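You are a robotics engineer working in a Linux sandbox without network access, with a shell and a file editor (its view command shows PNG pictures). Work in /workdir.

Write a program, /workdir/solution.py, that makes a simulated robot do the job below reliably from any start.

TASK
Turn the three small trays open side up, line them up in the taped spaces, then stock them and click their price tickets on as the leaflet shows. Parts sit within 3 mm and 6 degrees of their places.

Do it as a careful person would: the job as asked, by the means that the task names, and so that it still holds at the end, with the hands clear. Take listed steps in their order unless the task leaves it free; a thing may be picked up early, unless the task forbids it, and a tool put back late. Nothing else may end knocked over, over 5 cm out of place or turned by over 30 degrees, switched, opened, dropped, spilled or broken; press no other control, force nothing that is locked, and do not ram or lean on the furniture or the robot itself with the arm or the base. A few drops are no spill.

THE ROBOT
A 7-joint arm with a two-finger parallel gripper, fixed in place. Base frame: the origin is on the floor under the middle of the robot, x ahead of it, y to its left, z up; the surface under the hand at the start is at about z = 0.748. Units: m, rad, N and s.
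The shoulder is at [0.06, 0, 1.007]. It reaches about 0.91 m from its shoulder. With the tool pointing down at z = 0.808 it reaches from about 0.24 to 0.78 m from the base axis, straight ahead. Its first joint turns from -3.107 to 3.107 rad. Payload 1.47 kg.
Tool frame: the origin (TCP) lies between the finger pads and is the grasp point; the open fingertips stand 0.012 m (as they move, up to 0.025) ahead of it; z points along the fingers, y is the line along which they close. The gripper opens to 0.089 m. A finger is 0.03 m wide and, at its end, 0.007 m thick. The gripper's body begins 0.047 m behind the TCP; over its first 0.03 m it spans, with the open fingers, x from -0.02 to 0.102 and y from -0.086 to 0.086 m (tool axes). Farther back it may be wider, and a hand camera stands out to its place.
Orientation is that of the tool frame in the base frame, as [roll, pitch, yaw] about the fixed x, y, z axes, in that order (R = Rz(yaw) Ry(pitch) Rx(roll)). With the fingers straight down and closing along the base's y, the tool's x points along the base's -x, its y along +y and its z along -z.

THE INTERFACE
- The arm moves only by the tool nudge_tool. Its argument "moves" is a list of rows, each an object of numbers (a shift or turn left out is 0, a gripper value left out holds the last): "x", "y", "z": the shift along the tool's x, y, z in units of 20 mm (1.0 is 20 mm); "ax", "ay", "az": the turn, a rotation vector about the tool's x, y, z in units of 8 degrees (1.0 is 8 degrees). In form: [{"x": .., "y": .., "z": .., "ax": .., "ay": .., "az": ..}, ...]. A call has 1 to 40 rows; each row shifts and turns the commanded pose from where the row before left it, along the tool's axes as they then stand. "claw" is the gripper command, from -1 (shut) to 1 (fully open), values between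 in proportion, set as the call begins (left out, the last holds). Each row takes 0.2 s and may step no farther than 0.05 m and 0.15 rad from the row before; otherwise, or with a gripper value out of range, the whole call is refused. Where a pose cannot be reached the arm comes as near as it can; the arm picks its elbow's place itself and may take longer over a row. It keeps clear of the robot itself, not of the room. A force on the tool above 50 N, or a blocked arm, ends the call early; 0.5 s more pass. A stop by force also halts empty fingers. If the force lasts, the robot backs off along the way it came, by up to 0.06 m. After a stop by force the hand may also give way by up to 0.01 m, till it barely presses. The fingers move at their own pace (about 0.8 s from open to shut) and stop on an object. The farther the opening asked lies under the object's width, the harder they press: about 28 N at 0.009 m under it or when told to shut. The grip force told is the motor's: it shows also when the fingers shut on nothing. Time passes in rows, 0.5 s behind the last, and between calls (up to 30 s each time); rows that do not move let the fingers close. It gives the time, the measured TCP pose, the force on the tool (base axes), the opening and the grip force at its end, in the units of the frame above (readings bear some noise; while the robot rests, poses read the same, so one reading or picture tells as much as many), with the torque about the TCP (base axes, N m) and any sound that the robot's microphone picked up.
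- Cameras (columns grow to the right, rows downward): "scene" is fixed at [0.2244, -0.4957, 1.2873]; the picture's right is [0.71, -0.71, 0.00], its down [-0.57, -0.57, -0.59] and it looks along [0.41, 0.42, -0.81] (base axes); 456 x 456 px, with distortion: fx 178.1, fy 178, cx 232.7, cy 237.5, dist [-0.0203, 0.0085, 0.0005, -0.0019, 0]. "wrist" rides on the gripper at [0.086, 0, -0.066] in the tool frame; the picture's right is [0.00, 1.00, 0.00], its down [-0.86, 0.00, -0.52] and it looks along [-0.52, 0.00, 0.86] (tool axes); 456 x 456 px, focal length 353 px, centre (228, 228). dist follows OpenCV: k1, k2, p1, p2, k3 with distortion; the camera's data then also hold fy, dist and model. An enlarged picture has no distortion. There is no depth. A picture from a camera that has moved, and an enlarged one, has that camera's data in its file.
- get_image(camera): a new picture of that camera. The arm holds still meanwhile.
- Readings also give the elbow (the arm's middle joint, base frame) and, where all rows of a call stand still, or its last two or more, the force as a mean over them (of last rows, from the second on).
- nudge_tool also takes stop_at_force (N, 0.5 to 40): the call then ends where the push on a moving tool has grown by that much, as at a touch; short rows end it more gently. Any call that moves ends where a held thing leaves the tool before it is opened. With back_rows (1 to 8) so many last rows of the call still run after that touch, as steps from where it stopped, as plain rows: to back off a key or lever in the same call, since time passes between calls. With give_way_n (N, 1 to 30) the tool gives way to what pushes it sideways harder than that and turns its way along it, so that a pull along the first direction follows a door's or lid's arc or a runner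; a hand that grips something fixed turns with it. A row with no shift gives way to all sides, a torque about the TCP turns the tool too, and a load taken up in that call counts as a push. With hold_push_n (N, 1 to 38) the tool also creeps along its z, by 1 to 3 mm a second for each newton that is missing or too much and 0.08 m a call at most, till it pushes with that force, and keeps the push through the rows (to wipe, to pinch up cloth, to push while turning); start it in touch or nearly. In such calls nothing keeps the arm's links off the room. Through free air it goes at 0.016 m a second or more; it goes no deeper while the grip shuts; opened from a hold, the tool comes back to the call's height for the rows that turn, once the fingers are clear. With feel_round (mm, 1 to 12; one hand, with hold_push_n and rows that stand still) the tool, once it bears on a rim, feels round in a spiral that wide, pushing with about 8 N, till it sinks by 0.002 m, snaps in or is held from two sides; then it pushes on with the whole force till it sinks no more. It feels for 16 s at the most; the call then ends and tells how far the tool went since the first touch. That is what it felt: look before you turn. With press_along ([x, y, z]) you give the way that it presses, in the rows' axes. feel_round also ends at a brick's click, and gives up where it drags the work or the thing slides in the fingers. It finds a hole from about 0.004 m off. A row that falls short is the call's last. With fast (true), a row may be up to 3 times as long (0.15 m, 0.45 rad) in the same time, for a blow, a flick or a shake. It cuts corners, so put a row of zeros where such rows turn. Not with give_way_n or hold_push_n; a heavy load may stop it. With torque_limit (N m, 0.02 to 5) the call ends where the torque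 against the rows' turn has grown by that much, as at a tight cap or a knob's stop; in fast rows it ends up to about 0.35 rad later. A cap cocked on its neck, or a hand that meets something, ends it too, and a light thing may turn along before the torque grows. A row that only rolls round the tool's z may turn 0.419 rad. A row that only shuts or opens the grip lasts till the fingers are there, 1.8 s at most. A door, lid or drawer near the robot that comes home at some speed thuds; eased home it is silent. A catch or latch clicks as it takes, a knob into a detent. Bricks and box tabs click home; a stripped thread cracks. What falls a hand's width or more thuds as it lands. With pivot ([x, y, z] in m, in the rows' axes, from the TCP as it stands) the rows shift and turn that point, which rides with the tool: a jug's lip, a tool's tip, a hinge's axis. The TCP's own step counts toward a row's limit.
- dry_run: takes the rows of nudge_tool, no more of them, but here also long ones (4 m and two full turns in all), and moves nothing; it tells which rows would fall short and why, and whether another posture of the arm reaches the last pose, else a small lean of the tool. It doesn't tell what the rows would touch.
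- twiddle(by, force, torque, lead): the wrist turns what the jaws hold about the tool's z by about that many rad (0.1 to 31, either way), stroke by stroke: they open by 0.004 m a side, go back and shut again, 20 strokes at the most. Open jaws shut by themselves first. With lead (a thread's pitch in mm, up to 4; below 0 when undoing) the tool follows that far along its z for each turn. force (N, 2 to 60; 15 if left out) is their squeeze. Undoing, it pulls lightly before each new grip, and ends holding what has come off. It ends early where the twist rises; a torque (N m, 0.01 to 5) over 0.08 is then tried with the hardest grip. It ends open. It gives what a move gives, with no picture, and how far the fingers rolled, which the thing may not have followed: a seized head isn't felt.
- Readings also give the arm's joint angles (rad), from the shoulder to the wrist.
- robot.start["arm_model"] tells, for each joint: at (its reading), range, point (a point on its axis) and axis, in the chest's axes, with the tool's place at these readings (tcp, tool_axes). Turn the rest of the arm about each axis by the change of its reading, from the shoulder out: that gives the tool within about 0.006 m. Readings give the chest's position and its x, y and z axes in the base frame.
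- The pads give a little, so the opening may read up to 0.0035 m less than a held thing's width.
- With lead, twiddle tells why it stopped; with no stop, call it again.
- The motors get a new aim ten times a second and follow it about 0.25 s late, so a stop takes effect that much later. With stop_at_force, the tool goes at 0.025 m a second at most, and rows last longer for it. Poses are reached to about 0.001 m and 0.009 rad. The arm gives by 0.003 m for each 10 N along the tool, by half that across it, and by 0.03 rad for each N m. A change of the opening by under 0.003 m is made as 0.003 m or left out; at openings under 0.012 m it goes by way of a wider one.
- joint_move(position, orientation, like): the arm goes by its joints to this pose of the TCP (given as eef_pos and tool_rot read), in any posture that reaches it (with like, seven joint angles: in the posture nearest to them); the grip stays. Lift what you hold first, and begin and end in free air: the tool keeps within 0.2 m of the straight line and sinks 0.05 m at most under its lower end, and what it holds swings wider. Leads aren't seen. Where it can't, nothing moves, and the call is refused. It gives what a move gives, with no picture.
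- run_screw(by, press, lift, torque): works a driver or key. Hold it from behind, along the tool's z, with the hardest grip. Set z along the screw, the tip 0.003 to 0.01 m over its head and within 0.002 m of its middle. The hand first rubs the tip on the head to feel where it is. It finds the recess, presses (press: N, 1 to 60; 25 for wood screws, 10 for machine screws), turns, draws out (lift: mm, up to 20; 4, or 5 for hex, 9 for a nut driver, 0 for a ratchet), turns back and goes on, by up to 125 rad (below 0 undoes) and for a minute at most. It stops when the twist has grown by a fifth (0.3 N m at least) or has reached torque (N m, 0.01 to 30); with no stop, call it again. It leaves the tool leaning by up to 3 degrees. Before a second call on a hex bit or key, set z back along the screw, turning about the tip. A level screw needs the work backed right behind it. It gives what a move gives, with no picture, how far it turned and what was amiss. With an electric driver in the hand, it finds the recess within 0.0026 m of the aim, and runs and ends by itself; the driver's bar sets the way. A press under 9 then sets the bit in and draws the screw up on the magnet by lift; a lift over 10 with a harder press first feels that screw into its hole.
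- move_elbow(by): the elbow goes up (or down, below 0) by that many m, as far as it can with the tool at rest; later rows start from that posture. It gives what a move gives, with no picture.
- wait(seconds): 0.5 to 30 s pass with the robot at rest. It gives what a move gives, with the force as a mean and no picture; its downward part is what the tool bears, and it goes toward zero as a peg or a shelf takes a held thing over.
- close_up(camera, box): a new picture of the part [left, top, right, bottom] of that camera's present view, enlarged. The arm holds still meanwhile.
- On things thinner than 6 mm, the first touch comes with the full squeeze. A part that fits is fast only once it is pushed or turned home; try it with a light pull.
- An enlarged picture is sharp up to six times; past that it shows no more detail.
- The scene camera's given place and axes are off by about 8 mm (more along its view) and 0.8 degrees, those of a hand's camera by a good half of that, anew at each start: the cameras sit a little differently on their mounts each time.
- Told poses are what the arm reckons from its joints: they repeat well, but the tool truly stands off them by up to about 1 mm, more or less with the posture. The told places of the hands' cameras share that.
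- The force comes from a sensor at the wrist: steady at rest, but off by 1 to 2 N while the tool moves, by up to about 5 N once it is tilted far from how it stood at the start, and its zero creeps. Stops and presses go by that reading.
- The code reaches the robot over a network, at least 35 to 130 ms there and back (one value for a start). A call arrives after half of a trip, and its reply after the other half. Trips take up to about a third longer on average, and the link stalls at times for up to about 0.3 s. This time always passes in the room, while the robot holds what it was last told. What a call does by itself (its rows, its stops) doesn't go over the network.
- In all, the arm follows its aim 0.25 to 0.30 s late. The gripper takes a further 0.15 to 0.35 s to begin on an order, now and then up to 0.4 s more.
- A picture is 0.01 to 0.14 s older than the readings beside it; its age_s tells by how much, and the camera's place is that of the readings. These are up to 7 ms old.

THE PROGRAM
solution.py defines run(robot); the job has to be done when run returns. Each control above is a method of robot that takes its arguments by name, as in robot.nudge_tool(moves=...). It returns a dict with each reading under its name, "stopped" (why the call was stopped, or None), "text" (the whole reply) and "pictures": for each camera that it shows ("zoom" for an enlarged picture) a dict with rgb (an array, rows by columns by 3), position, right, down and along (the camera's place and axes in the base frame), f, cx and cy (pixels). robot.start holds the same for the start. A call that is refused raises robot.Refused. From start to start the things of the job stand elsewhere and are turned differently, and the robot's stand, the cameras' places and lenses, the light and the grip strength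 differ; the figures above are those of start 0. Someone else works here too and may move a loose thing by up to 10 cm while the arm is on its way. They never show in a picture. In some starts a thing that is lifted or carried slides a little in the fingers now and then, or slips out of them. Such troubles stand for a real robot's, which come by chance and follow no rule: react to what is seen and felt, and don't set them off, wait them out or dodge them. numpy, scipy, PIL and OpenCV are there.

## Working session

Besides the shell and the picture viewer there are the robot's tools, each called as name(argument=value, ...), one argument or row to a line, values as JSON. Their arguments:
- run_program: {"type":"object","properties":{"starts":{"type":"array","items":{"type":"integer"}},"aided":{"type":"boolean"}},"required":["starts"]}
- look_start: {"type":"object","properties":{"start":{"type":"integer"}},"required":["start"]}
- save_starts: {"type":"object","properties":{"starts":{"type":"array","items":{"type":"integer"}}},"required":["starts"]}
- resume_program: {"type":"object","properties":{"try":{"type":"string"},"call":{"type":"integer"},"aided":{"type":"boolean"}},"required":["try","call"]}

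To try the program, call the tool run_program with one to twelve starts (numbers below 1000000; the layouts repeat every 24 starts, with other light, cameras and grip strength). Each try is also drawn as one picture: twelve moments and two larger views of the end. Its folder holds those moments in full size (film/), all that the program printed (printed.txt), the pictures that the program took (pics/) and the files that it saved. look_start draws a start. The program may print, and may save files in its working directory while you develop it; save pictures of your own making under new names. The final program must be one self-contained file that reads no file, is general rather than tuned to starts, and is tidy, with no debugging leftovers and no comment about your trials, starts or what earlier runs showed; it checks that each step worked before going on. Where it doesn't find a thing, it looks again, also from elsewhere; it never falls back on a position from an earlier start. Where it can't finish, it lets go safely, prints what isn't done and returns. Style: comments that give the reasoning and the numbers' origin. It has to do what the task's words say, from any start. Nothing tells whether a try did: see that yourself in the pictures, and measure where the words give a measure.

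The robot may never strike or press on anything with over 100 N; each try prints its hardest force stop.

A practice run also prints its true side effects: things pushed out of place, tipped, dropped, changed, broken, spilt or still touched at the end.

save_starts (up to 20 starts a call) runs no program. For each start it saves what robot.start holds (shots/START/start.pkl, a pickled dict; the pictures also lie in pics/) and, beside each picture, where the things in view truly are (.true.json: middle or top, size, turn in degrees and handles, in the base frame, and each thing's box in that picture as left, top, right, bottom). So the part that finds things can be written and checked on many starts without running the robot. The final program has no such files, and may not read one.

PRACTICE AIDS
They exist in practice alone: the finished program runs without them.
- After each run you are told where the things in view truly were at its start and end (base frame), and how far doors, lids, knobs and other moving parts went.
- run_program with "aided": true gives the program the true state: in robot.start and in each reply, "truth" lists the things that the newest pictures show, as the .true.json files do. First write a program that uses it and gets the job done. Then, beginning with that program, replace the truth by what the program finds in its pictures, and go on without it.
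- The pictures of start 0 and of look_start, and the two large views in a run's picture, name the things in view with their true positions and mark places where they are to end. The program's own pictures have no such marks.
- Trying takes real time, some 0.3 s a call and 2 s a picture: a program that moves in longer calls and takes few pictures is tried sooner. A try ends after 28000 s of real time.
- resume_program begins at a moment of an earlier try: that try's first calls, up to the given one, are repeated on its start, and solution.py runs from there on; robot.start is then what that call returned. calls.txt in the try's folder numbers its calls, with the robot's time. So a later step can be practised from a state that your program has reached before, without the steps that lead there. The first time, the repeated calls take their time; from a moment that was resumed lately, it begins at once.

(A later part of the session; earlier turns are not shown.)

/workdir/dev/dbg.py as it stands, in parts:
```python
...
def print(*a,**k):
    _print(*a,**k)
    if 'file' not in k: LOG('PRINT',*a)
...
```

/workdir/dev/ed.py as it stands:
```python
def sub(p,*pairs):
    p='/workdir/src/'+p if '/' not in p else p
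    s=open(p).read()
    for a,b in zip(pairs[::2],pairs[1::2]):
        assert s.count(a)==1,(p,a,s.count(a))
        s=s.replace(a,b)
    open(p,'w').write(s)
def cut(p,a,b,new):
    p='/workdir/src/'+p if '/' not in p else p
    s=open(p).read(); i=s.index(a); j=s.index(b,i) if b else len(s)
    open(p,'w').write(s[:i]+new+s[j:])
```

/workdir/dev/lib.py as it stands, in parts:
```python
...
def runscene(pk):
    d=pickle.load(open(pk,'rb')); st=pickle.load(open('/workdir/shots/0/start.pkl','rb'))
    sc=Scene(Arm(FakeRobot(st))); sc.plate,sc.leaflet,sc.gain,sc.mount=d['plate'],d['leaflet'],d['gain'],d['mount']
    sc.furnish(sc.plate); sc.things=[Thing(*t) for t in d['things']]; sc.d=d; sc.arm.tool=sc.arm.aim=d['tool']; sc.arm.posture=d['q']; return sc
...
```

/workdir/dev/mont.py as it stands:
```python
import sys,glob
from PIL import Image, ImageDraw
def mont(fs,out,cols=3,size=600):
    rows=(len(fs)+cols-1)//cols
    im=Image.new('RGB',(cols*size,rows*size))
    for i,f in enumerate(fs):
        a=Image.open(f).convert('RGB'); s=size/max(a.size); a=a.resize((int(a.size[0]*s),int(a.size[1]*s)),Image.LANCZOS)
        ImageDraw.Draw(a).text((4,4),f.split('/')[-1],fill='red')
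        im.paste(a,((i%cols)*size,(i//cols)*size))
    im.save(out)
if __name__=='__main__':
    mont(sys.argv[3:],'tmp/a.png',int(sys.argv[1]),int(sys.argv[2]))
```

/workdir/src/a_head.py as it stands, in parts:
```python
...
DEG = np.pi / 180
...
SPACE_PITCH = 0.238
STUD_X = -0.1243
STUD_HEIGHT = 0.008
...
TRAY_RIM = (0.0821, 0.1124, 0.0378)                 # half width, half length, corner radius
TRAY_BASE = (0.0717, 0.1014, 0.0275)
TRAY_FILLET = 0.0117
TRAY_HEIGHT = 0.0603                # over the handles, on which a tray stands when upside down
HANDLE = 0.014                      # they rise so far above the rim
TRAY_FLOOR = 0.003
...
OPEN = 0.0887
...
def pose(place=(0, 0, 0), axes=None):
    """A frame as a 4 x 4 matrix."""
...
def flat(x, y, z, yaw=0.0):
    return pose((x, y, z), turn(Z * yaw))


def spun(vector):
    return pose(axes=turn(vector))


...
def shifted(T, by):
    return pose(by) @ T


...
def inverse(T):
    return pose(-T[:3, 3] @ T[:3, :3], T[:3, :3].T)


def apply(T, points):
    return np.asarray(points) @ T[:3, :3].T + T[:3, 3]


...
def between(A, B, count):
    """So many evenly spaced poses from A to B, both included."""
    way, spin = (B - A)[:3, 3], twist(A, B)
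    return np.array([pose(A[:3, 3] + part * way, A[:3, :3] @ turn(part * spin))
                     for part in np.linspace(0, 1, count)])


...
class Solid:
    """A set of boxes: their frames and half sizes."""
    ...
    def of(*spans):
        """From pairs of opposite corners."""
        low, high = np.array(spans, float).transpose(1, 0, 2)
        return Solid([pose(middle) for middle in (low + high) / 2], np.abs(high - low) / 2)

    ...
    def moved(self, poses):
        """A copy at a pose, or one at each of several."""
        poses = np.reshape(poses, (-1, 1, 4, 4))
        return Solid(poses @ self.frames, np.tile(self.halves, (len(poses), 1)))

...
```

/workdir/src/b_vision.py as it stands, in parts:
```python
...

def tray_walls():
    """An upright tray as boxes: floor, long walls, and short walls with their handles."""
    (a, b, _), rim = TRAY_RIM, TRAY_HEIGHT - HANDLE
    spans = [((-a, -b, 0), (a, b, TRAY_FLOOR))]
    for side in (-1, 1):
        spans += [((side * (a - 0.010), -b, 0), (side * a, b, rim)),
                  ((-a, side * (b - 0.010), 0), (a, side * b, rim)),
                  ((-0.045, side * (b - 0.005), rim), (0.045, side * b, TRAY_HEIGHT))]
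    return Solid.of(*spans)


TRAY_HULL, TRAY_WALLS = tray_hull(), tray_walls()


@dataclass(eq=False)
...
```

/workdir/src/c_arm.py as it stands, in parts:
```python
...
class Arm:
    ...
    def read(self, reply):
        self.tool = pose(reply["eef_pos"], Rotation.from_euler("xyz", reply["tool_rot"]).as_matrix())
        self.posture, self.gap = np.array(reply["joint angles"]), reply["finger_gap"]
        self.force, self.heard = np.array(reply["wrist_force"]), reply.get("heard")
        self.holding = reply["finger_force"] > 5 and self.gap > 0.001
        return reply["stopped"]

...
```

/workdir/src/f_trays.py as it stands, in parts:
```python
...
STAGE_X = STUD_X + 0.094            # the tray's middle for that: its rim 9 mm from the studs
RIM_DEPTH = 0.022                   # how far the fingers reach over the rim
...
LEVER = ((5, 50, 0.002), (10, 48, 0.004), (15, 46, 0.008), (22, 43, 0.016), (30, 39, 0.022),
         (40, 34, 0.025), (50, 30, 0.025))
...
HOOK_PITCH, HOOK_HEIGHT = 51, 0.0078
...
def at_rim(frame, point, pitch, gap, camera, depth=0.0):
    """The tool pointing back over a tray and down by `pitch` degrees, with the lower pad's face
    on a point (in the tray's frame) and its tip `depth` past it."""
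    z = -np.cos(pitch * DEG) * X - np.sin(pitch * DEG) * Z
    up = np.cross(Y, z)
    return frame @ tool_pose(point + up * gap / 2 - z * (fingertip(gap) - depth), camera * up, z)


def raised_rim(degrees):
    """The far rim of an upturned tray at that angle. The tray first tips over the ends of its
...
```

```bash
cd /workdir; grep -n -B26 -A22 "find its studs" runs/047_start15/log.txt | grep -v barcode | cut -c1-200; grep -n "yellow\|STEP" runs/047_start4/log.txt | head -30 | cut -c1-200
```

```text
284-[783 t1178 cpu51] press [-1.   0.5  6.5] [-0.2 -1.   2.2] None
285-[784 t1179 cpu51] press [-0.9  0.6  6.4] [-1.3 -1.5  5.5] None
286-[785 t1180 cpu51] press [-0.9  0.3  6.2] [-1.4  0.8  8.6] None
287-[786 t1181 cpu51] press [-0.8  0.3  6.2] [-2.7  0.1 10.8] None
288-[787 t1182 cpu51] press [-0.9  0.1  6.1] [-1.4  2.9 15.4] None
289-[790 t1185 cpu51] press [-2.3 -0.6 10.6] [0.6 0.2 1.3] None
290-[791 t1186 cpu51] press [-2.1 -0.6 10.1] [2.7 2.5 4. ] None
291-[792 t1186 cpu51] press [-1.9 -0.3  7. ] [1.8 1.2 1.6] None
292-[793 t1187 cpu51] press [-2.  -0.2  6.3] [3.5 2.2 2.2] None
293-[794 t1188 cpu51] press [-1.7 -0.4  6.1] [1.4 3.2 6.2] None
294-[795 t1189 cpu51] press [-1.7 -0.3  6. ] [1.5 2.4 8.2] None
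295-[796 t1190 cpu51] press [-1.6 -0.4  5.9] [ 0.3  3.9 13.4] None
296-[799 t1193 cpu51] press [-0.7 -0.2  6.4] [-2.4  0.5  2.4] None
297-[800 t1194 cpu51] press [-0.6 -0.3  6.2] [-6.1  0.7  7.5] None
298-[801 t1195 cpu51] press [-0.6 -0.3  6.2] [-7.   1.5  9.8] None
299-[802 t1196 cpu51] press [-0.7 -0.3  6.1] [-5.7  2.  11.6] None
300-[805 t1199 cpu51] press [-0.5 -0.7  6.4] [-0.4  1.   2.2] None
301-[806 t1200 cpu51] press [-0.4 -0.9  6.3] [-1.9  3.3  5.1] None
302-[807 t1200 cpu51] press [-0.4 -0.9  6.1] [-3.4  5.6 10.5] None
303-[808 t1201 cpu51] press [-0.4 -0.9  6.1] [-4.1  6.5 12.8] None
304-[811 t1204 cpu51] press [ 0.3  1.6 11.9] [ 0.  -2.1  2.8] None
305-[812 t1205 cpu51] press [ 0.2  1.8 12. ] [ 0.  -3.8  4.7] None
306-[813 t1206 cpu51] press [ 0.2  1.7 12. ] [-0.6 -3.3  6.8] None
307-[814 t1207 cpu51] press [ 0.1  1.4 11.6] [-1.8 -2.9 10.8] None
308-[815 t1208 cpu51] press [-0.   1.3 11.4] [-2.8 -3.4 13.1] None
309-[821 t1219 cpu51] put tool [ 570.9 -213.3  779.9] err [0. 0. 0.] F [0.5 0.  2.4] gap 4.0
310:[824 t1223 cpu51] PRINT Trying to click the blue ticket on: the blue ticket doesn't find its studs.
311-[825 t1226 cpu51] STEP click the blue ticket on
312-[837 t1241 cpu52] examine blue ticket [1.0, 0.22, 0.32] [ 169.6 -159.6  -16. ]
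313-[837 t1241 cpu52] examined blue ticket up 1.0 [ 170.  -159.3  -16. ] z [0. 0. 1.] x [-0.5 -0.9  0. ]
314-[837 t1241 cpu52] MOVE ticket blue up -> up cost 2.93 grip 0.22 tilt 0.0 0.0 open 28.0 28.0 rooms 1.13 1.11 from [ 170.  -159.3  -16. ] to [-124.3 -238.     0. ]
315-[840 t1245 cpu52] hover 1.0 1.0 0.95 [-0.1 -0.2] 0.16
316-[843 t1252 cpu52] shut tool [ 571.1 -212.9  775. ] err [ 0.6 -0.   0.4] F [ 1.  -0.2  3.6] gap 4.0
317-[845 t1255 cpu52] lifted tool [ 571.1 -213.   859.2] err [ 0.6 -0.1 -0.4] F [0.9 0.  1.3] gap 4.0
318-[848 t1260 cpu52] press [ 0.6 -0.6  7.5] [-0.2  0.8  4.9] None
319-[849 t1261 cpu52] press [ 0.6 -0.6  7.5] [-1.6  0.5  8.7] None
320-[850 t1262 cpu52] press [ 0.7 -0.7  7.4] [-2.2  1.3 11.1] None
321-[851 t1263 cpu52] press [ 0.6 -0.7  7.4] [-1.7  2.5 15.1] None
322-[854 t1266 cpu52] press [ 0.1 -2.7  7.6] [0.  1.1 5.5] None
323-[855 t1267 cpu52] press [ 0.1 -2.7  7.6] [0.3 0.3 7.8] None
324-[856 t1268 cpu52] press [ 0.1 -2.7  7.6] [-0.8  2.3 12.9] None
325-[859 t1271 cpu52] press [-0.2  1.1  6.2] [ 0.4 -0.5  2.1] None
326-[860 t1272 cpu52] press [-0.5  0.8  5.6] [-1.1 -1.   4.5] None
327-[861 t1273 cpu52] press [-0.9  0.6  2.3] [-0.7 -3.9  1.2] None
328-[862 t1274 cpu52] press [-1.   0.5  1.4] [ 0.  -2.9  2.3] None
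329-[863 t1275 cpu52] press [-1.   0.3  1.3] [-0.5  0.3  7.4] None
330-[864 t1276 cpu52] press [-0.8  0.1  1.3] [-0.9  1.2  9.9] None
331-[865 t1276 cpu52] press [-0.7 -0.   1.2] [-3.1  1.3 14.5] None
332-[866 t1277 cpu52] press [-0.8 -0.   1.2] [-1.9  1.8 16.1] None
1:[0 t0 cpu0] STEP find the plate
2:[32 t44 cpu13] STEP look over the bench
3:[44 t68 cpu16] STEP slide the tray for the green cartons to where it is turned
9:[55 t83 cpu17] STEP slide the tray for the blue cartons to where it is turned
14:[68 t101 cpu18] STEP slide the tray for the yellow cartons to where it is turned
15:[72 t107 cpu18] seen yellow down [-2.6 18.6  0. ] 20.56 1.0 1 0.0
19:[83 t122 cpu19] seen yellow down [-23.9   4.8   0. ] 7.5 1.0 1 0.0
22:[93 t137 cpu20] seen yellow down [-26.    3.5   0. ] 5.87 1.0 1 0.0
25:[103 t152 cpu20] seen yellow down [-27.4   3.2   0. ] 4.93 1.0 1 0.0
28:[113 t167 cpu20] seen yellow down [-28.6   2.2   0. ] 3.64 0.99 1 0.0
32:[124 t182 cpu21] seen yellow down [-28.7   2.4   0. ] 3.37 0.99 1 0.0
35:[131 t192 cpu21] PRINT Trying to slide the tray for the yellow cartons to where it is turned: the tray doesn't slide to where it is to be turned.
36:[132 t195 cpu21] STEP slide the tray for the yellow cartons to where it is turned
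37:[135 t199 cpu21] seen yellow down [-28.3   2.3   0. ] 3.11 0.99 1 0.0
40:[145 t213 cpu21] seen yellow down [-27.6   2.1   0. ] 2.65 0.99 1 0.0
41:[145 t213 cpu21] STEP turn the tray for the yellow cartons
42:[147 t214 cpu21] seen yellow down [-27.7   2.1   0. ] 2.61 0.99 1 0.0
47:[166 t252 cpu21] seen yellow up [ 3.1 -0.6  0. ] -0.07 0.99 1 0.0
48:[166 t252 cpu21] STEP turn the tray for the green cartons
55:[189 t295 cpu22] STEP turn the tray for the blue cartons
62:[211 t335 cpu22] STEP line up the tray for the green cartons
64:[214 t338 cpu22] STEP line up the tray for the yellow cartons
65:[217 t342 cpu22] seen yellow up [ 3.1 -0.8  0. ] -0.06 0.98 1 0.0
68:[230 t361 cpu23] seen yellow up [ 1.2 -0.4  0. ] -0.03 0.98 1 0.0
69:[230 t361 cpu23] STEP line up the tray for the blue cartons
71:[232 t363 cpu23] STEP stock the green cartons
128:[379 t585 cpu31] STEP stock the yellow cartons
129:[382 t588 cpu31] seen yellow up [ 0.7 -0.1  0. ] -0.0 0.98 1 0.0
130:[382 t588 cpu31] stock yellow []
131:[385 t593 cpu31] MOVE carton yellow up -> up cost 0.17 grip 0.0 tilt 0.0 0.0 open 64.0 64.0 rooms 0.09 0.09 from [204.6 -61.5 -16. ] to [ 0.4 -0.1  3. ]
```

```bash
cd /workdir; cat > tmp/t1.py <<'E'
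exec(open('/workdir/dev/lib.py').read())
sc=runscene('runs/047_start18/n0117.pkl'); m=sc.arm.model
def R(T):
    x, y, z = apply(inverse(T), m.shoulder); return int(1e3*np.hypot(np.hypot(x, y) - 0.076, z + 0.247))
for px,py in ((0.5,-0.3),(0.5,-0.35),(0.5,-0.4),(0.45,-0.35),(0.45,-0.4),(0.45,-0.45),(0.4,-0.44),(0.4,-0.5)):
    goal=flat(px,py,0.756); fr=goal@pose((STAGE_X,-0.01,0)); camera=1
    tip = np.array([TRAY_RIM[0] + 0.004, 0, HOOK_HEIGHT])
    rim = raised_rim(LEVER[-1][0]) - LEVER[-1][2] * X
    hook = at_rim(fr, tip, HOOK_PITCH, OPEN, camera)
    lever = [at_rim(fr, tip - 0.011 * X, HOOK_PITCH, OPEN, camera)]
    lever += [at_rim(fr, raised_rim(angle) - push * X, pitch, OPEN, camera, 0.011) for angle, pitch, push in LEVER]
    shut = [(gap, at_rim(fr, rim, LEVER[-1][1], gap, camera, 0.011)) for gap in (0.062, 0.036)]
    lifted = shifted(shut[-1][1], 0.032 * Z)
    over = shifted(lifted, 0.01 * Z) @ spun(X * camera * 20 * DEG)
    down = at_rim(goal, np.array([-0.075, 0, 0.047]), 98, 0.004, camera, RIM_DEPTH)
    above = shifted(down, 0.10 * Z)
    path = [shifted(hook, 0.09 * Z), hook, *lever, lifted, over, *between(over, above, 5)[1:], down]
    print(px,py,[R(T) for T in path],[R(T) for _,T in shut])
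E
python tmp/t1.py
grep -h " pull " runs/047*/log.txt | awk '{$1=$2=$3=""; print}' | tr -d '[]' | awk '{x+=$2;y+=$3;n++; printf "(%s,%s) ",$2,$3} END{print "\n",x/n,y/n,n}'
for s in 0 1 2 4 5 6 13 14 15 17; do python - <<E
import re
L=open('/workdir/runs/047_start$s/log.txt').read().split('\n'); out=[];prev=None;n=0
for l in L:
    if ' press ' in l:
        c=int(l[1:].split()[0])
        if prev is None or c-prev>1: n+=1
        prev=c
    elif ' pull ' in l or 'studs' in l: out.append(n); n=0; prev=None
print($s,out)
E
done
```

```text
0.5 -0.3 [644, 634, 625, 626, 630, 632, 632, 634, 636, 632, 656, 607, 557, 503, 448, 393, 370] [644, 652]
0.5 -0.35 [666, 657, 647, 649, 653, 655, 654, 656, 657, 653, 676, 630, 582, 530, 478, 426, 405] [665, 673]
0.5 -0.4 [691, 682, 673, 674, 678, 680, 679, 681, 682, 678, 700, 656, 609, 560, 510, 462, 443] [689, 696]
0.45 -0.35 [623, 614, 604, 605, 609, 611, 611, 613, 614, 610, 632, 589, 543, 494, 444, 395, 373] [621, 629]
0.45 -0.4 [650, 640, 631, 632, 636, 638, 637, 639, 640, 636, 657, 616, 572, 525, 478, 433, 413] [646, 654]
0.45 -0.45 [678, 670, 661, 662, 665, 667, 666, 667, 668, 664, 685, 645, 603, 559, 515, 473, 454] [674, 682]
0.4 -0.44 [633, 624, 616, 617, 620, 622, 621, 622, 622, 618, 639, 602, 563, 521, 480, 441, 421] [628, 635]
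0.4 -0.5 [672, 664, 656, 656, 660, 661, 660, 661, 661, 657, 676, 642, 605, 566, 528, 493, 475] [667, 673]
(-0.4,0.9) (-0.5,0.5) (-0.1,0.4) (0.,0.1) (0.1,0.9) (-0.4,1.2) (-1.,1.8) (-1.2,1.2) (-1.4,1.6) (-0.7,0.6) (-0.9,-0.2) (-1.1,0.6) (-0.4,-0.5) (-1.1,0.1) (-1.4,0.2) (-1.2,0.3) (-1.1,1.2) (-1.3,1.4) (-0.2,0.3) (-0.4,-1.3) (-1.7,0.9) (-1.4,0.4) (-1.6,0.6) (-1.1,-0.9) (-0.4,-0.9) (0.7,0.) (-1.7,-0.9) (-1.5,-1.6) 
 -0.835714 0.317857 28
0 [1, 1, 1]
1 [1, 1, 1]
2 [1, 1]
4 [1, 1, 2]
5 [2, 1, 1]
6 [5, 2]
13 [1, 2, 2]
14 [1, 1, 1]
15 [3, 1, 7, 3]
17 [1, 1, 2]
```

```bash
cd /workdir; ls runs/047_start6/n13*.pkl runs/047_start6/n14*.pkl runs/047_start6/e1*.pkl | tr '\n' ' '; grep -n "examined blue ticket" runs/047_start6/log.txt | tail -4 | cut -c1-200; python dev/mont.py 1 1500 runs/047_start6/s1007_exam.jpg
```

```text
runs/047_start6/e1007.pkl runs/047_start6/e1025.pkl runs/047_start6/e1153.pkl runs/047_start6/e1175.pkl runs/047_start6/e1218.pkl runs/047_start6/e1266.pkl runs/047_start6/e1352.pkl runs/047_start6/n1300.pkl runs/047_start6/n1302.pkl runs/047_start6/n1304.pkl runs/047_start6/n1307.pkl runs/047_start6/n1309.pkl runs/047_start6/n1311.pkl runs/047_start6/n1313.pkl runs/047_start6/n1316.pkl runs/047_start6/n1318.pkl runs/047_start6/n1320.pkl runs/047_start6/n1322.pkl runs/047_start6/n1325.pkl runs/047_start6/n1327.pkl runs/047_start6/n1329.pkl runs/047_start6/n1331.pkl runs/047_start6/n1335.pkl runs/047_start6/n1355.pkl runs/047_start6/n1385.pkl runs/047_start6/n1415.pkl runs/047_start6/n1445.pkl runs/047_start6/n1458.pkl runs/047_start6/n1471.pkl runs/047_start6/n1484.pkl runs/047_start6/n1498.pkl 380:[1465 t2140 cpu106] examined blue ticket lying 0.97 [ -93.2 -235.7    0. ] z [ 1.   0.  -0.2] x [-0.2 -0.  -1. ]
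384:[1477 t2156 cpu107] examined blue ticket lying 0.96 [ -93.3 -235.3    0. ] z [ 1.   0.  -0.2] x [-0.2 -0.  -1. ]
388:[1495 t2185 cpu107] examined blue ticket lying 0.95 [ -93.3 -235.4    0. ] z [ 1.   0.  -0.2] x [-0.2 -0.  -1. ]
392:[1507 t2200 cpu108] examined blue ticket lying 0.95 [ -93.2 -235.3    0. ] z [ 1.   0.  -0.2] x [-0.2 -0.  -1. ]
```

View /workdir/tmp/a.png

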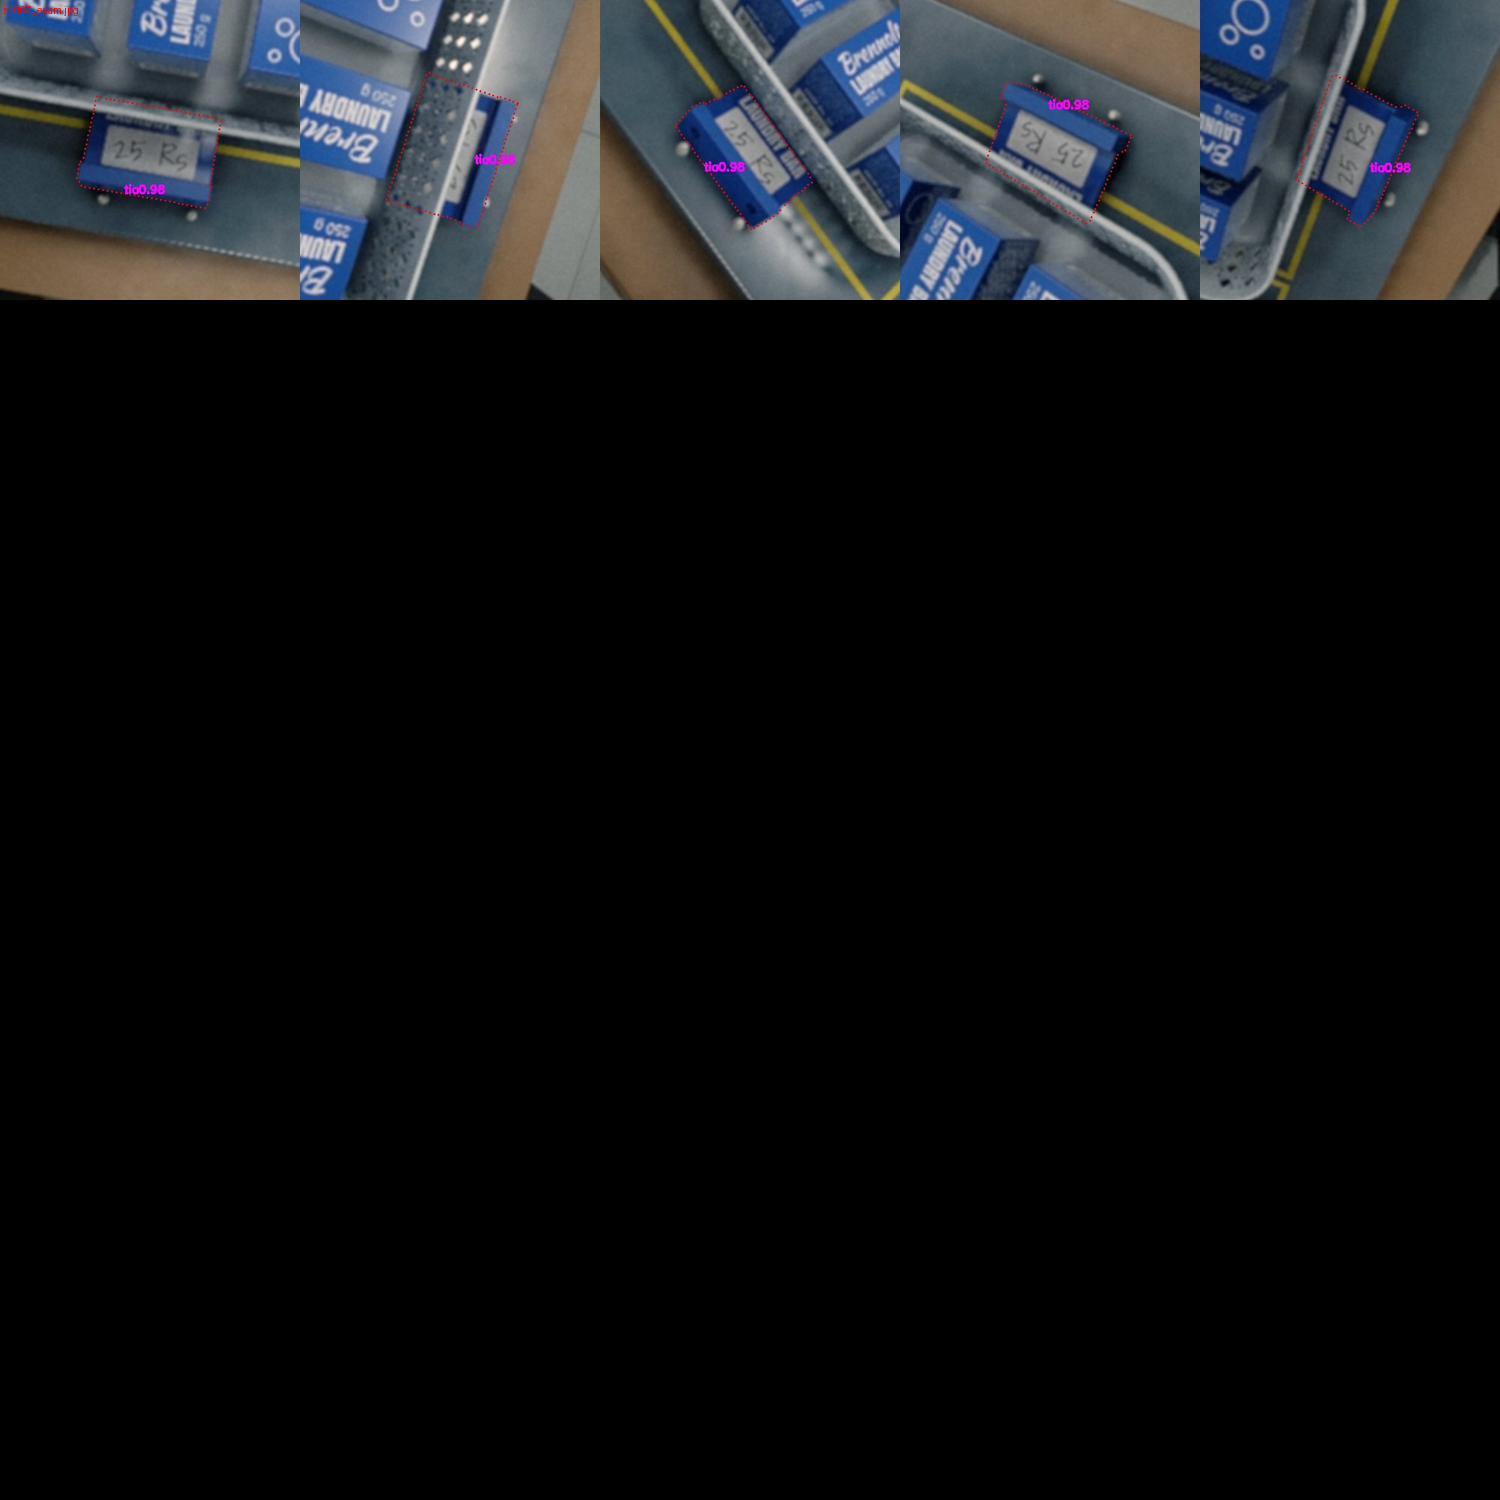

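```bash
cd /workdir; grep -H "MOVE ticket" runs/047*/log.txt | sed 's/runs.047_start//; s/.log.txt:[^M]*MOVE ticket//; s/open.*rooms/r/' | grep -v "up -> up.*-124" | cut -c1-150
```

```text
0 green lying -> up cost 2.42 grip 0.12 tilt 52.0 49.31 r 0.26 0.29 from [ 186.8 -485.8  -16. ] to [-110. -510.  -16.]
0 yellow lying -> lying cost 1.45 grip 0.52 tilt 15.0 15.0 r 0.24 0.07 from [ 144.  -303.8  -16. ] to [ 170. -120.  -16.]
0 yellow lying -> up cost 3.36 grip 1.38 tilt 28.0 59.31 r 0.29 0.24 from [ 169.2 -119.9  -16. ] to [ 170. -120.  -16.]
0 blue lying -> lying cost 5.87 grip 2.92 tilt 15.0 15.0 r 2.26 0.1 from [ 268.6 -267.6  -16. ] to [ 170. -120.  -16.]
0 blue lying -> up cost 3.34 grip 1.38 tilt 28.0 59.31 r 0.26 0.24 from [ 168.7 -120.4  -16. ] to [ 170. -120.  -16.]
1 green lying -> lying cost 1.21 grip 0.52 tilt 15.0 15.0 r 0.12 0.05 from [ 162.6 -368.   -16. ] to [ 170. -240.  -16.]
1 green lying -> up cost 3.83 grip 1.38 tilt 28.0 59.31 r 0.26 0.23 from [ 169. -240.  -16.] to [ 170. -120.  -16.]
1 yellow lying -> lying cost 2.42 grip 1.05 tilt 30.0 30.0 r 0.24 0.13 from [ 351.6 -351.1  -16. ] to [ 205. -280.  -16.]
1 yellow lying -> up cost 2.02 grip 0.12 tilt 52.0 49.31 r 0.39 0.21 from [ 205.6 -279.2  -16. ] to [-110. -510.  -16.]
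1 blue lying -> lying cost 0.99 grip 0.0 tilt 0.0 0.0 r 0.21 0.07 from [  86.9 -505.7  -16. ] to [-110. -510.  -16.]
1 blue lying -> up cost 1.56 grip 0.88 tilt 36.0 65.31 r 0.31 0.26 from [-109.9 -510.7  -16. ] to [-110. -510.  -16.]
13 green lying -> up cost 2.42 grip 0.12 tilt 52.0 49.31 r 0.54 0.28 from [ 297.7 -319.   -16. ] to [-110. -510.  -16.]
13 yellow lying -> up cost 1.11 grip 0.12 tilt 52.0 49.31 r 0.19 0.25 from [  27.1 -525.4  -16. ] to [-110. -510.  -16.]
13 blue lying -> lying cost 5.79 grip 2.92 tilt 15.0 15.0 r 2.23 0.07 from [ 159.3 -383.6  -16. ] to [ 170. -240.  -16.]
13 blue lying -> up cost 2.07 grip 0.12 tilt 52.0 49.31 r 0.41 0.26 from [ 170.1 -240.7  -16. ] to [-110. -510.  -16.]
14 yellow lying -> lying cost 0.96 grip 0.0 tilt 0.0 0.0 r 0.08 0.09 from [ 207.1 -321.7  -16. ] to [170. -80. -16.]
14 green lying -> up cost 2.86 grip 0.88 tilt 36.0 65.31 r 0.07 0.32 from [ 132.9 -457.1  -16. ] to [-110. -510.  -16.]
14 yellow lying -> up cost 3.33 grip 1.38 tilt 28.0 59.31 r 0.26 0.23 from [170.2 -80.4 -16. ] to [170. -80. -16.]
14 blue lying -> up cost 3.61 grip 0.88 tilt 36.0 65.31 r 0.31 0.37 from [ 167.1 -221.5  -16. ] to [-110. -510.  -16.]
15 green lying -> lying cost 8.32 grip 4.05 tilt 31.87 31.87 r 1.55 1.5 from [ 231.4 -493.8  -16. ] to [ 170. -120.  -16.]
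15 green lying -> up cost 3.13 grip 0.38 tilt 44.0 57.31 r 0.4 0.42 from [ 170.3 -119.   -16. ] to [-110. -510.  -16.]
15 yellow lying -> up cost 1.43 grip 0.12 tilt 52.0 49.31 r 0.16 0.26 from [  25.5 -518.9  -16. ] to [-110. -510.  -16.]
15 blue lying -> up cost 2.24 grip 0.62 tilt 60.0 34.31 r 0.43 0.2 from [ 191.  -244.5  -16. ] to [ 170. -160.  -16.]
17 green lying -> up cost 2.38 grip 0.88 tilt 36.0 58.31 r 0.24 0.22 from [ 191.1 -113.9  -16. ] to [170. -80. -16.]
17 yellow lying -> up cost 3.14 grip 0.88 tilt 36.0 65.31 r 0.26 0.36 from [ 181.7 -357.9  -16. ] to [-110. -510.  -16.]
17 blue lying -> lying cost 2.87 grip 1.05 tilt 30.0 30.0 r 0.17 0.16 from [ 170.4 -495.3  -16. ] to [-110. -510.  -16.]
17 blue lying -> up cost 1.38 grip 0.12 tilt 52.0 49.31 r 0.37 0.22 from [-110.1 -511.   -16. ] to [-110. -510.  -16.]
2 green lying -> lying cost 0.97 grip 0.0 tilt 0.0 0.0 r 0.25 0.08 from [ 227.2 -401.9  -16. ] to [ 170. -240.  -16.]
2 green lying -> up cost 2.25 grip 0.88 tilt 36.0 58.31 r 0.31 0.24 from [ 170.2 -239.1  -16. ] to [ 170. -200.  -16.]
2 yellow lying -> lying cost 0.9 grip 0.0 tilt 0.0 0.0 r 0.23 0.07 from [  55.3 -530.9  -16. ] to [-110. -510.  -16.]
2 yellow lying -> up cost 1.23 grip 0.38 tilt 44.0 57.31 r 0.34 0.4 from [-110.8 -509.2  -16. ] to [-110. -510.  -16.]
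2 blue lying -> up cost 2.33 grip 0.12 tilt 52.0 49.31 r 0.44 0.26 from [ 312.7 -312.7  -16. ] to [-110. -510.  -16.]
4 green lying -> up cost 3.0 grip 0.38 tilt 44.0 57.31 r 0.37 0.51 from [ 254.  -394.4  -16. ] to [-110. -510.  -16.]
4 yellow lying -> lying cost 0.66 grip 0.0 tilt 0.0 0.0 r 0.22 0.05 from [ 278.8 -290.8  -16. ] to [ 205. -240.  -16.]
4 yellow lying -> up cost 2.22 grip 0.88 tilt 36.0 58.31 r 0.31 0.22 from [ 205.  -240.1  -16. ] to [ 205. -240.  -16.]
4 blue lying -> up cost 2.37 grip 0.88 tilt 36.0 58.31 r 0.34 0.21 from [  75.1 -522.   -16. ] to [  50. -510.  -16.]
5 green lying -> lying cost 0.97 grip 0.0 tilt 0.0 0.0 r 0.19 0.07 from [ 169.8 -288.1  -16. ] to [170. -80. -16.]
5 green lying -> up cost 4.08 grip 1.38 tilt 28.0 59.31 r 0.97 0.25 from [171.3 -80.3 -16. ] to [170. -80. -16.]
5 yellow lying -> lying cost 1.94 grip 0.52 tilt 15.0 15.0 r 0.23 0.15 from [ 191.7 -399.   -16. ] to [170. -80. -16.]
5 yellow lying -> up cost 3.37 grip 1.38 tilt 28.0 59.31 r 0.26 0.25 from [169.5 -80.3 -16. ] to [170. -80. -16.]
5 blue lying -> lying cost 1.7 grip 0.52 tilt 15.0 15.0 r 0.15 0.13 from [ 268.  -333.1  -16. ] to [170. -80. -16.]
5 blue lying -> up cost 3.37 grip 1.38 tilt 28.0 59.31 r 0.26 0.25 from [168.4 -80.4 -16. ] to [170. -80. -16.]
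6 green lying -> lying cost 7.55 grip 2.55 tilt 31.87 31.87 r 2.33 2.18 from [ 323.7 -248.1  -16. ] to [ 170. -200.  -16.]
6 green lying -> up cost 3.35 grip 0.88 tilt 36.0 65.31 r 0.64 0.47 from [ 171.3 -199.6  -16. ] to [-110. -510.  -16.]
6 yellow lying -> lying cost 7.29 grip 2.02 tilt 18.71 18.71 r 2.27 2.19 from [ 234.7 -456.8  -16. ] to [ 170. -200.  -16.]
6 yellow lying -> up cost 3.28 grip 1.38 tilt 28.0 59.31 r 0.26 0.24 from [ 169.5 -199.9  -16. ] to [ 170. -200.  -16.]
6 blue lying -> lying cost 0.66 grip 0.0 tilt 0.0 0.0 r 0.21 0.06 from [ 225.9 -317.3  -16. ] to [ 170. -200.  -16.]
6 blue lying -> up cost 3.37 grip 0.88 tilt 36.0 65.31 r 0.66 0.47 from [ 170.2 -199.5  -16. ] to [-110. -510.  -16.]
```

```bash
cd /workdir; for s in 2 5 15 17; do grep -B5 -A8 "^.*STOPPED.*held thing" runs/047_start$s/log.txt | grep "MOVE\|STOPPED\|examined" | sed 's/cost.*from/from/; s/; the commanded.*//' | cut -c1-170; echo; done
```

```text
[168 t257 cpu20] MOVE carton green up -> up from [210.2 124.1 -16. ] to [ -0.6 238.1   3. ]
[177 t272 cpu20] STOPPED joint_move the held thing left the tool
[188 t286 cpu21] examined green carton up 0.9 [199.1  40.5 -16. ] z [0. 0. 1.] x [0.9 0.3 0. ]
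[444 t648 cpu33] MOVE carton yellow up -> up from [ 230.3 -201.1  -16. ] to [-0.  57.7  3. ]
[456 t669 cpu33] STOPPED nudge_tool stopped in row 11: the held thing left the tool
[469 t687 cpu34] examined yellow carton up 0.93 [-1.3 58.8  3. ] z [0. 0. 1.] x [ 1. -0.  0.]
[474 t693 cpu34] MOVE carton yellow up -> up from [ 234.2 -300.   -16. ] to [ -0.2 -58.3   3. ]
[849 t1216 cpu48] examined blue ticket lying 1.0 [ 312.7 -312.7  -16. ] z [-0.9 -0.3 -0.2] x [ 0.2  0.1 -1. ]
[849 t1216 cpu49] MOVE ticket blue lying -> up from [ 312.7 -312.7  -16. ] to [-110. -510.  -16.]
[861 t1237 cpu49] STOPPED joint_move the held thing left the tool
[938 t1326 cpu51] examined blue carton up 0.97 [  -0.5 -179.4    3. ] z [0. 0. 1.] x [ 1. -0.  0.]

[423 t636 cpu32] MOVE carton blue up -> up from [292.7 393.7 -16. ] to [  -0.2 -300.2    3. ]
[435 t656 cpu32] STOPPED joint_move the held thing left the tool
[460 t688 cpu35] examined blue carton askew 0.96 [ 148.  -231.    -5.4] z [ 0.2 -0.   1. ] x [ 0.8  0.6 -0.1]

[453 t708 cpu33] MOVE carton blue up -> up from [331.4 286.  -16. ] to [   0.3 -295.9    3. ]
[461 t721 cpu33] STOPPED nudge_tool stopped in row 5: the held thing left the tool
[473 t738 cpu34] examined blue carton up 0.99 [332.2 286.7 -16. ] z [0. 0. 1.] x [-0.9  0.4  0. ]
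[479 t747 cpu35] MOVE carton blue up -> up from [332.  286.5 -16. ] to [   0.2 -295.7    3. ]

[187 t284 cpu22] MOVE carton green up -> up from [200.2 171.1 -16. ] to [  0.4 237.6   3. ]
[195 t296 cpu22] STOPPED nudge_tool stopped in row 5: the held thing left the tool
[206 t311 cpu23] examined blue carton up 0.99 [282.5 239.  -16. ] z [0. 0. 1.] x [1. 0. 0.]
[213 t319 cpu23] examined green carton up 0.95 [198.1 167.3 -16. ] z [0. 0. 1.] x [1. 0. 0.]
[227 t337 cpu24] MOVE carton green up -> up from [200.5  45.5 -16. ] to [  0.5 237.6   3. ]
[236 t352 cpu24] STOPPED nudge_tool stopped in row 5: the held thing left the tool
[248 t369 cpu25] examined green carton up 0.89 [197.7 167.1 -16. ] z [0. 0. 1.] x [1. 0. 0.]
[257 t380 cpu25] examined green carton up 0.96 [194.7 107.4 -16. ] z [0. 0. 1.] x [ 1. -0.  0.]
[577 t862 cpu42] examined green ticket up 0.96 [172. -78. -16.] z [0. 0. 1.] x [-0.5 -0.9  0. ]
[577 t862 cpu42] MOVE ticket green up -> up from [172. -78. -16.] to [-124.3  238.     0. ]
[585 t875 cpu42] STOPPED nudge_tool stopped in row 5: the held thing left the tool
[598 t892 cpu43] examined green ticket up 0.99 [176.3 -81.3 -16. ] z [0. 0. 1.] x [-0.5 -0.9  0. ]
[611 t907 cpu43] examined green ticket up 0.98 [176.5 -81.1 -16. ] z [0. 0. 1.] x [-0.5 -0.9  0. ]
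[611 t907 cpu43] MOVE ticket green up -> up from [176.5 -81.1 -16. ] to [-124.3  238.     0. ]
```

```bash
cd /workdir; cat dev/ed.py; cp -r src src_v2; cat > tmp/e.py <<'E'
exec(open('dev/ed.py').read())
sub('src/a_head.py','STUD_X = -0.1243','STUD_X = -0.125')
cut('src/b_vision.py','def tray_walls():','TRAY_HULL, TRAY_WALLS','''def tray_walls():
    """An upright tray as boxes: its floor, its four leaning walls with their lips, its handles."""
    (a, b, _), rim = TRAY_RIM, TRAY_HEIGHT - HANDLE
    solid = Solid.of(((0.016 - a, 0.016 - b, 0), (a - 0.016, b - 0.016, TRAY_FLOOR)))
    for quarter, (out, along) in enumerate([(a, b), (b, a)] * 2):
        top = spun(Z * quarter * np.pi / 2) @ pose((out, 0, rim))
        wall = Solid.of(((-0.006, 0.003 - along, -rim), (0, along - 0.003, 0)))
        solid += wall.moved(top @ spun(Y * TRAY_LEAN)) + Solid.of(
            ((-0.008, -along, -0.003), (0, along, 0)),
            *[((-0.006, -0.045, 0), (0, 0.045, HANDLE))] * (quarter % 2)).moved(top)
    return solid


''')
sub('src/a_head.py','TRAY_FILLET = 0.0117\n','TRAY_FILLET, TRAY_LEAN = 0.0117, 14 * DEG           # at the foot of its walls; of its walls\n')
E
python tmp/e.py; sed -n '/^def tray_walls/,/^TRAY_HULL/p' src/b_vision.py
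```

```text
def sub(p,*pairs):
    p='/workdir/src/'+p if '/' not in p else p
    s=open(p).read()
    for a,b in zip(pairs[::2],pairs[1::2]):
        assert s.count(a)==1,(p,a,s.count(a))
        s=s.replace(a,b)
    open(p,'w').write(s)
def cut(p,a,b,new):
    p='/workdir/src/'+p if '/' not in p else p
    s=open(p).read(); i=s.index(a); j=s.index(b,i) if b else len(s)
    open(p,'w').write(s[:i]+new+s[j:])
def tray_walls():
    """An upright tray as boxes: its floor, its four leaning walls with their lips, its handles."""
    (a, b, _), rim = TRAY_RIM, TRAY_HEIGHT - HANDLE
    solid = Solid.of(((0.016 - a, 0.016 - b, 0), (a - 0.016, b - 0.016, TRAY_FLOOR)))
    for quarter, (out, along) in enumerate([(a, b), (b, a)] * 2):
        top = spun(Z * quarter * np.pi / 2) @ pose((out, 0, rim))
        wall = Solid.of(((-0.006, 0.003 - along, -rim), (0, along - 0.003, 0)))
        solid += wall.moved(top @ spun(Y * TRAY_LEAN)) + Solid.of(
            ((-0.008, -along, -0.003), (0, along, 0)),
            *[((-0.006, -0.045, 0), (0, 0.045, HANDLE))] * (quarter % 2)).moved(top)
    return solid


TRAY_HULL, TRAY_WALLS = tray_hull(), tray_walls()
```

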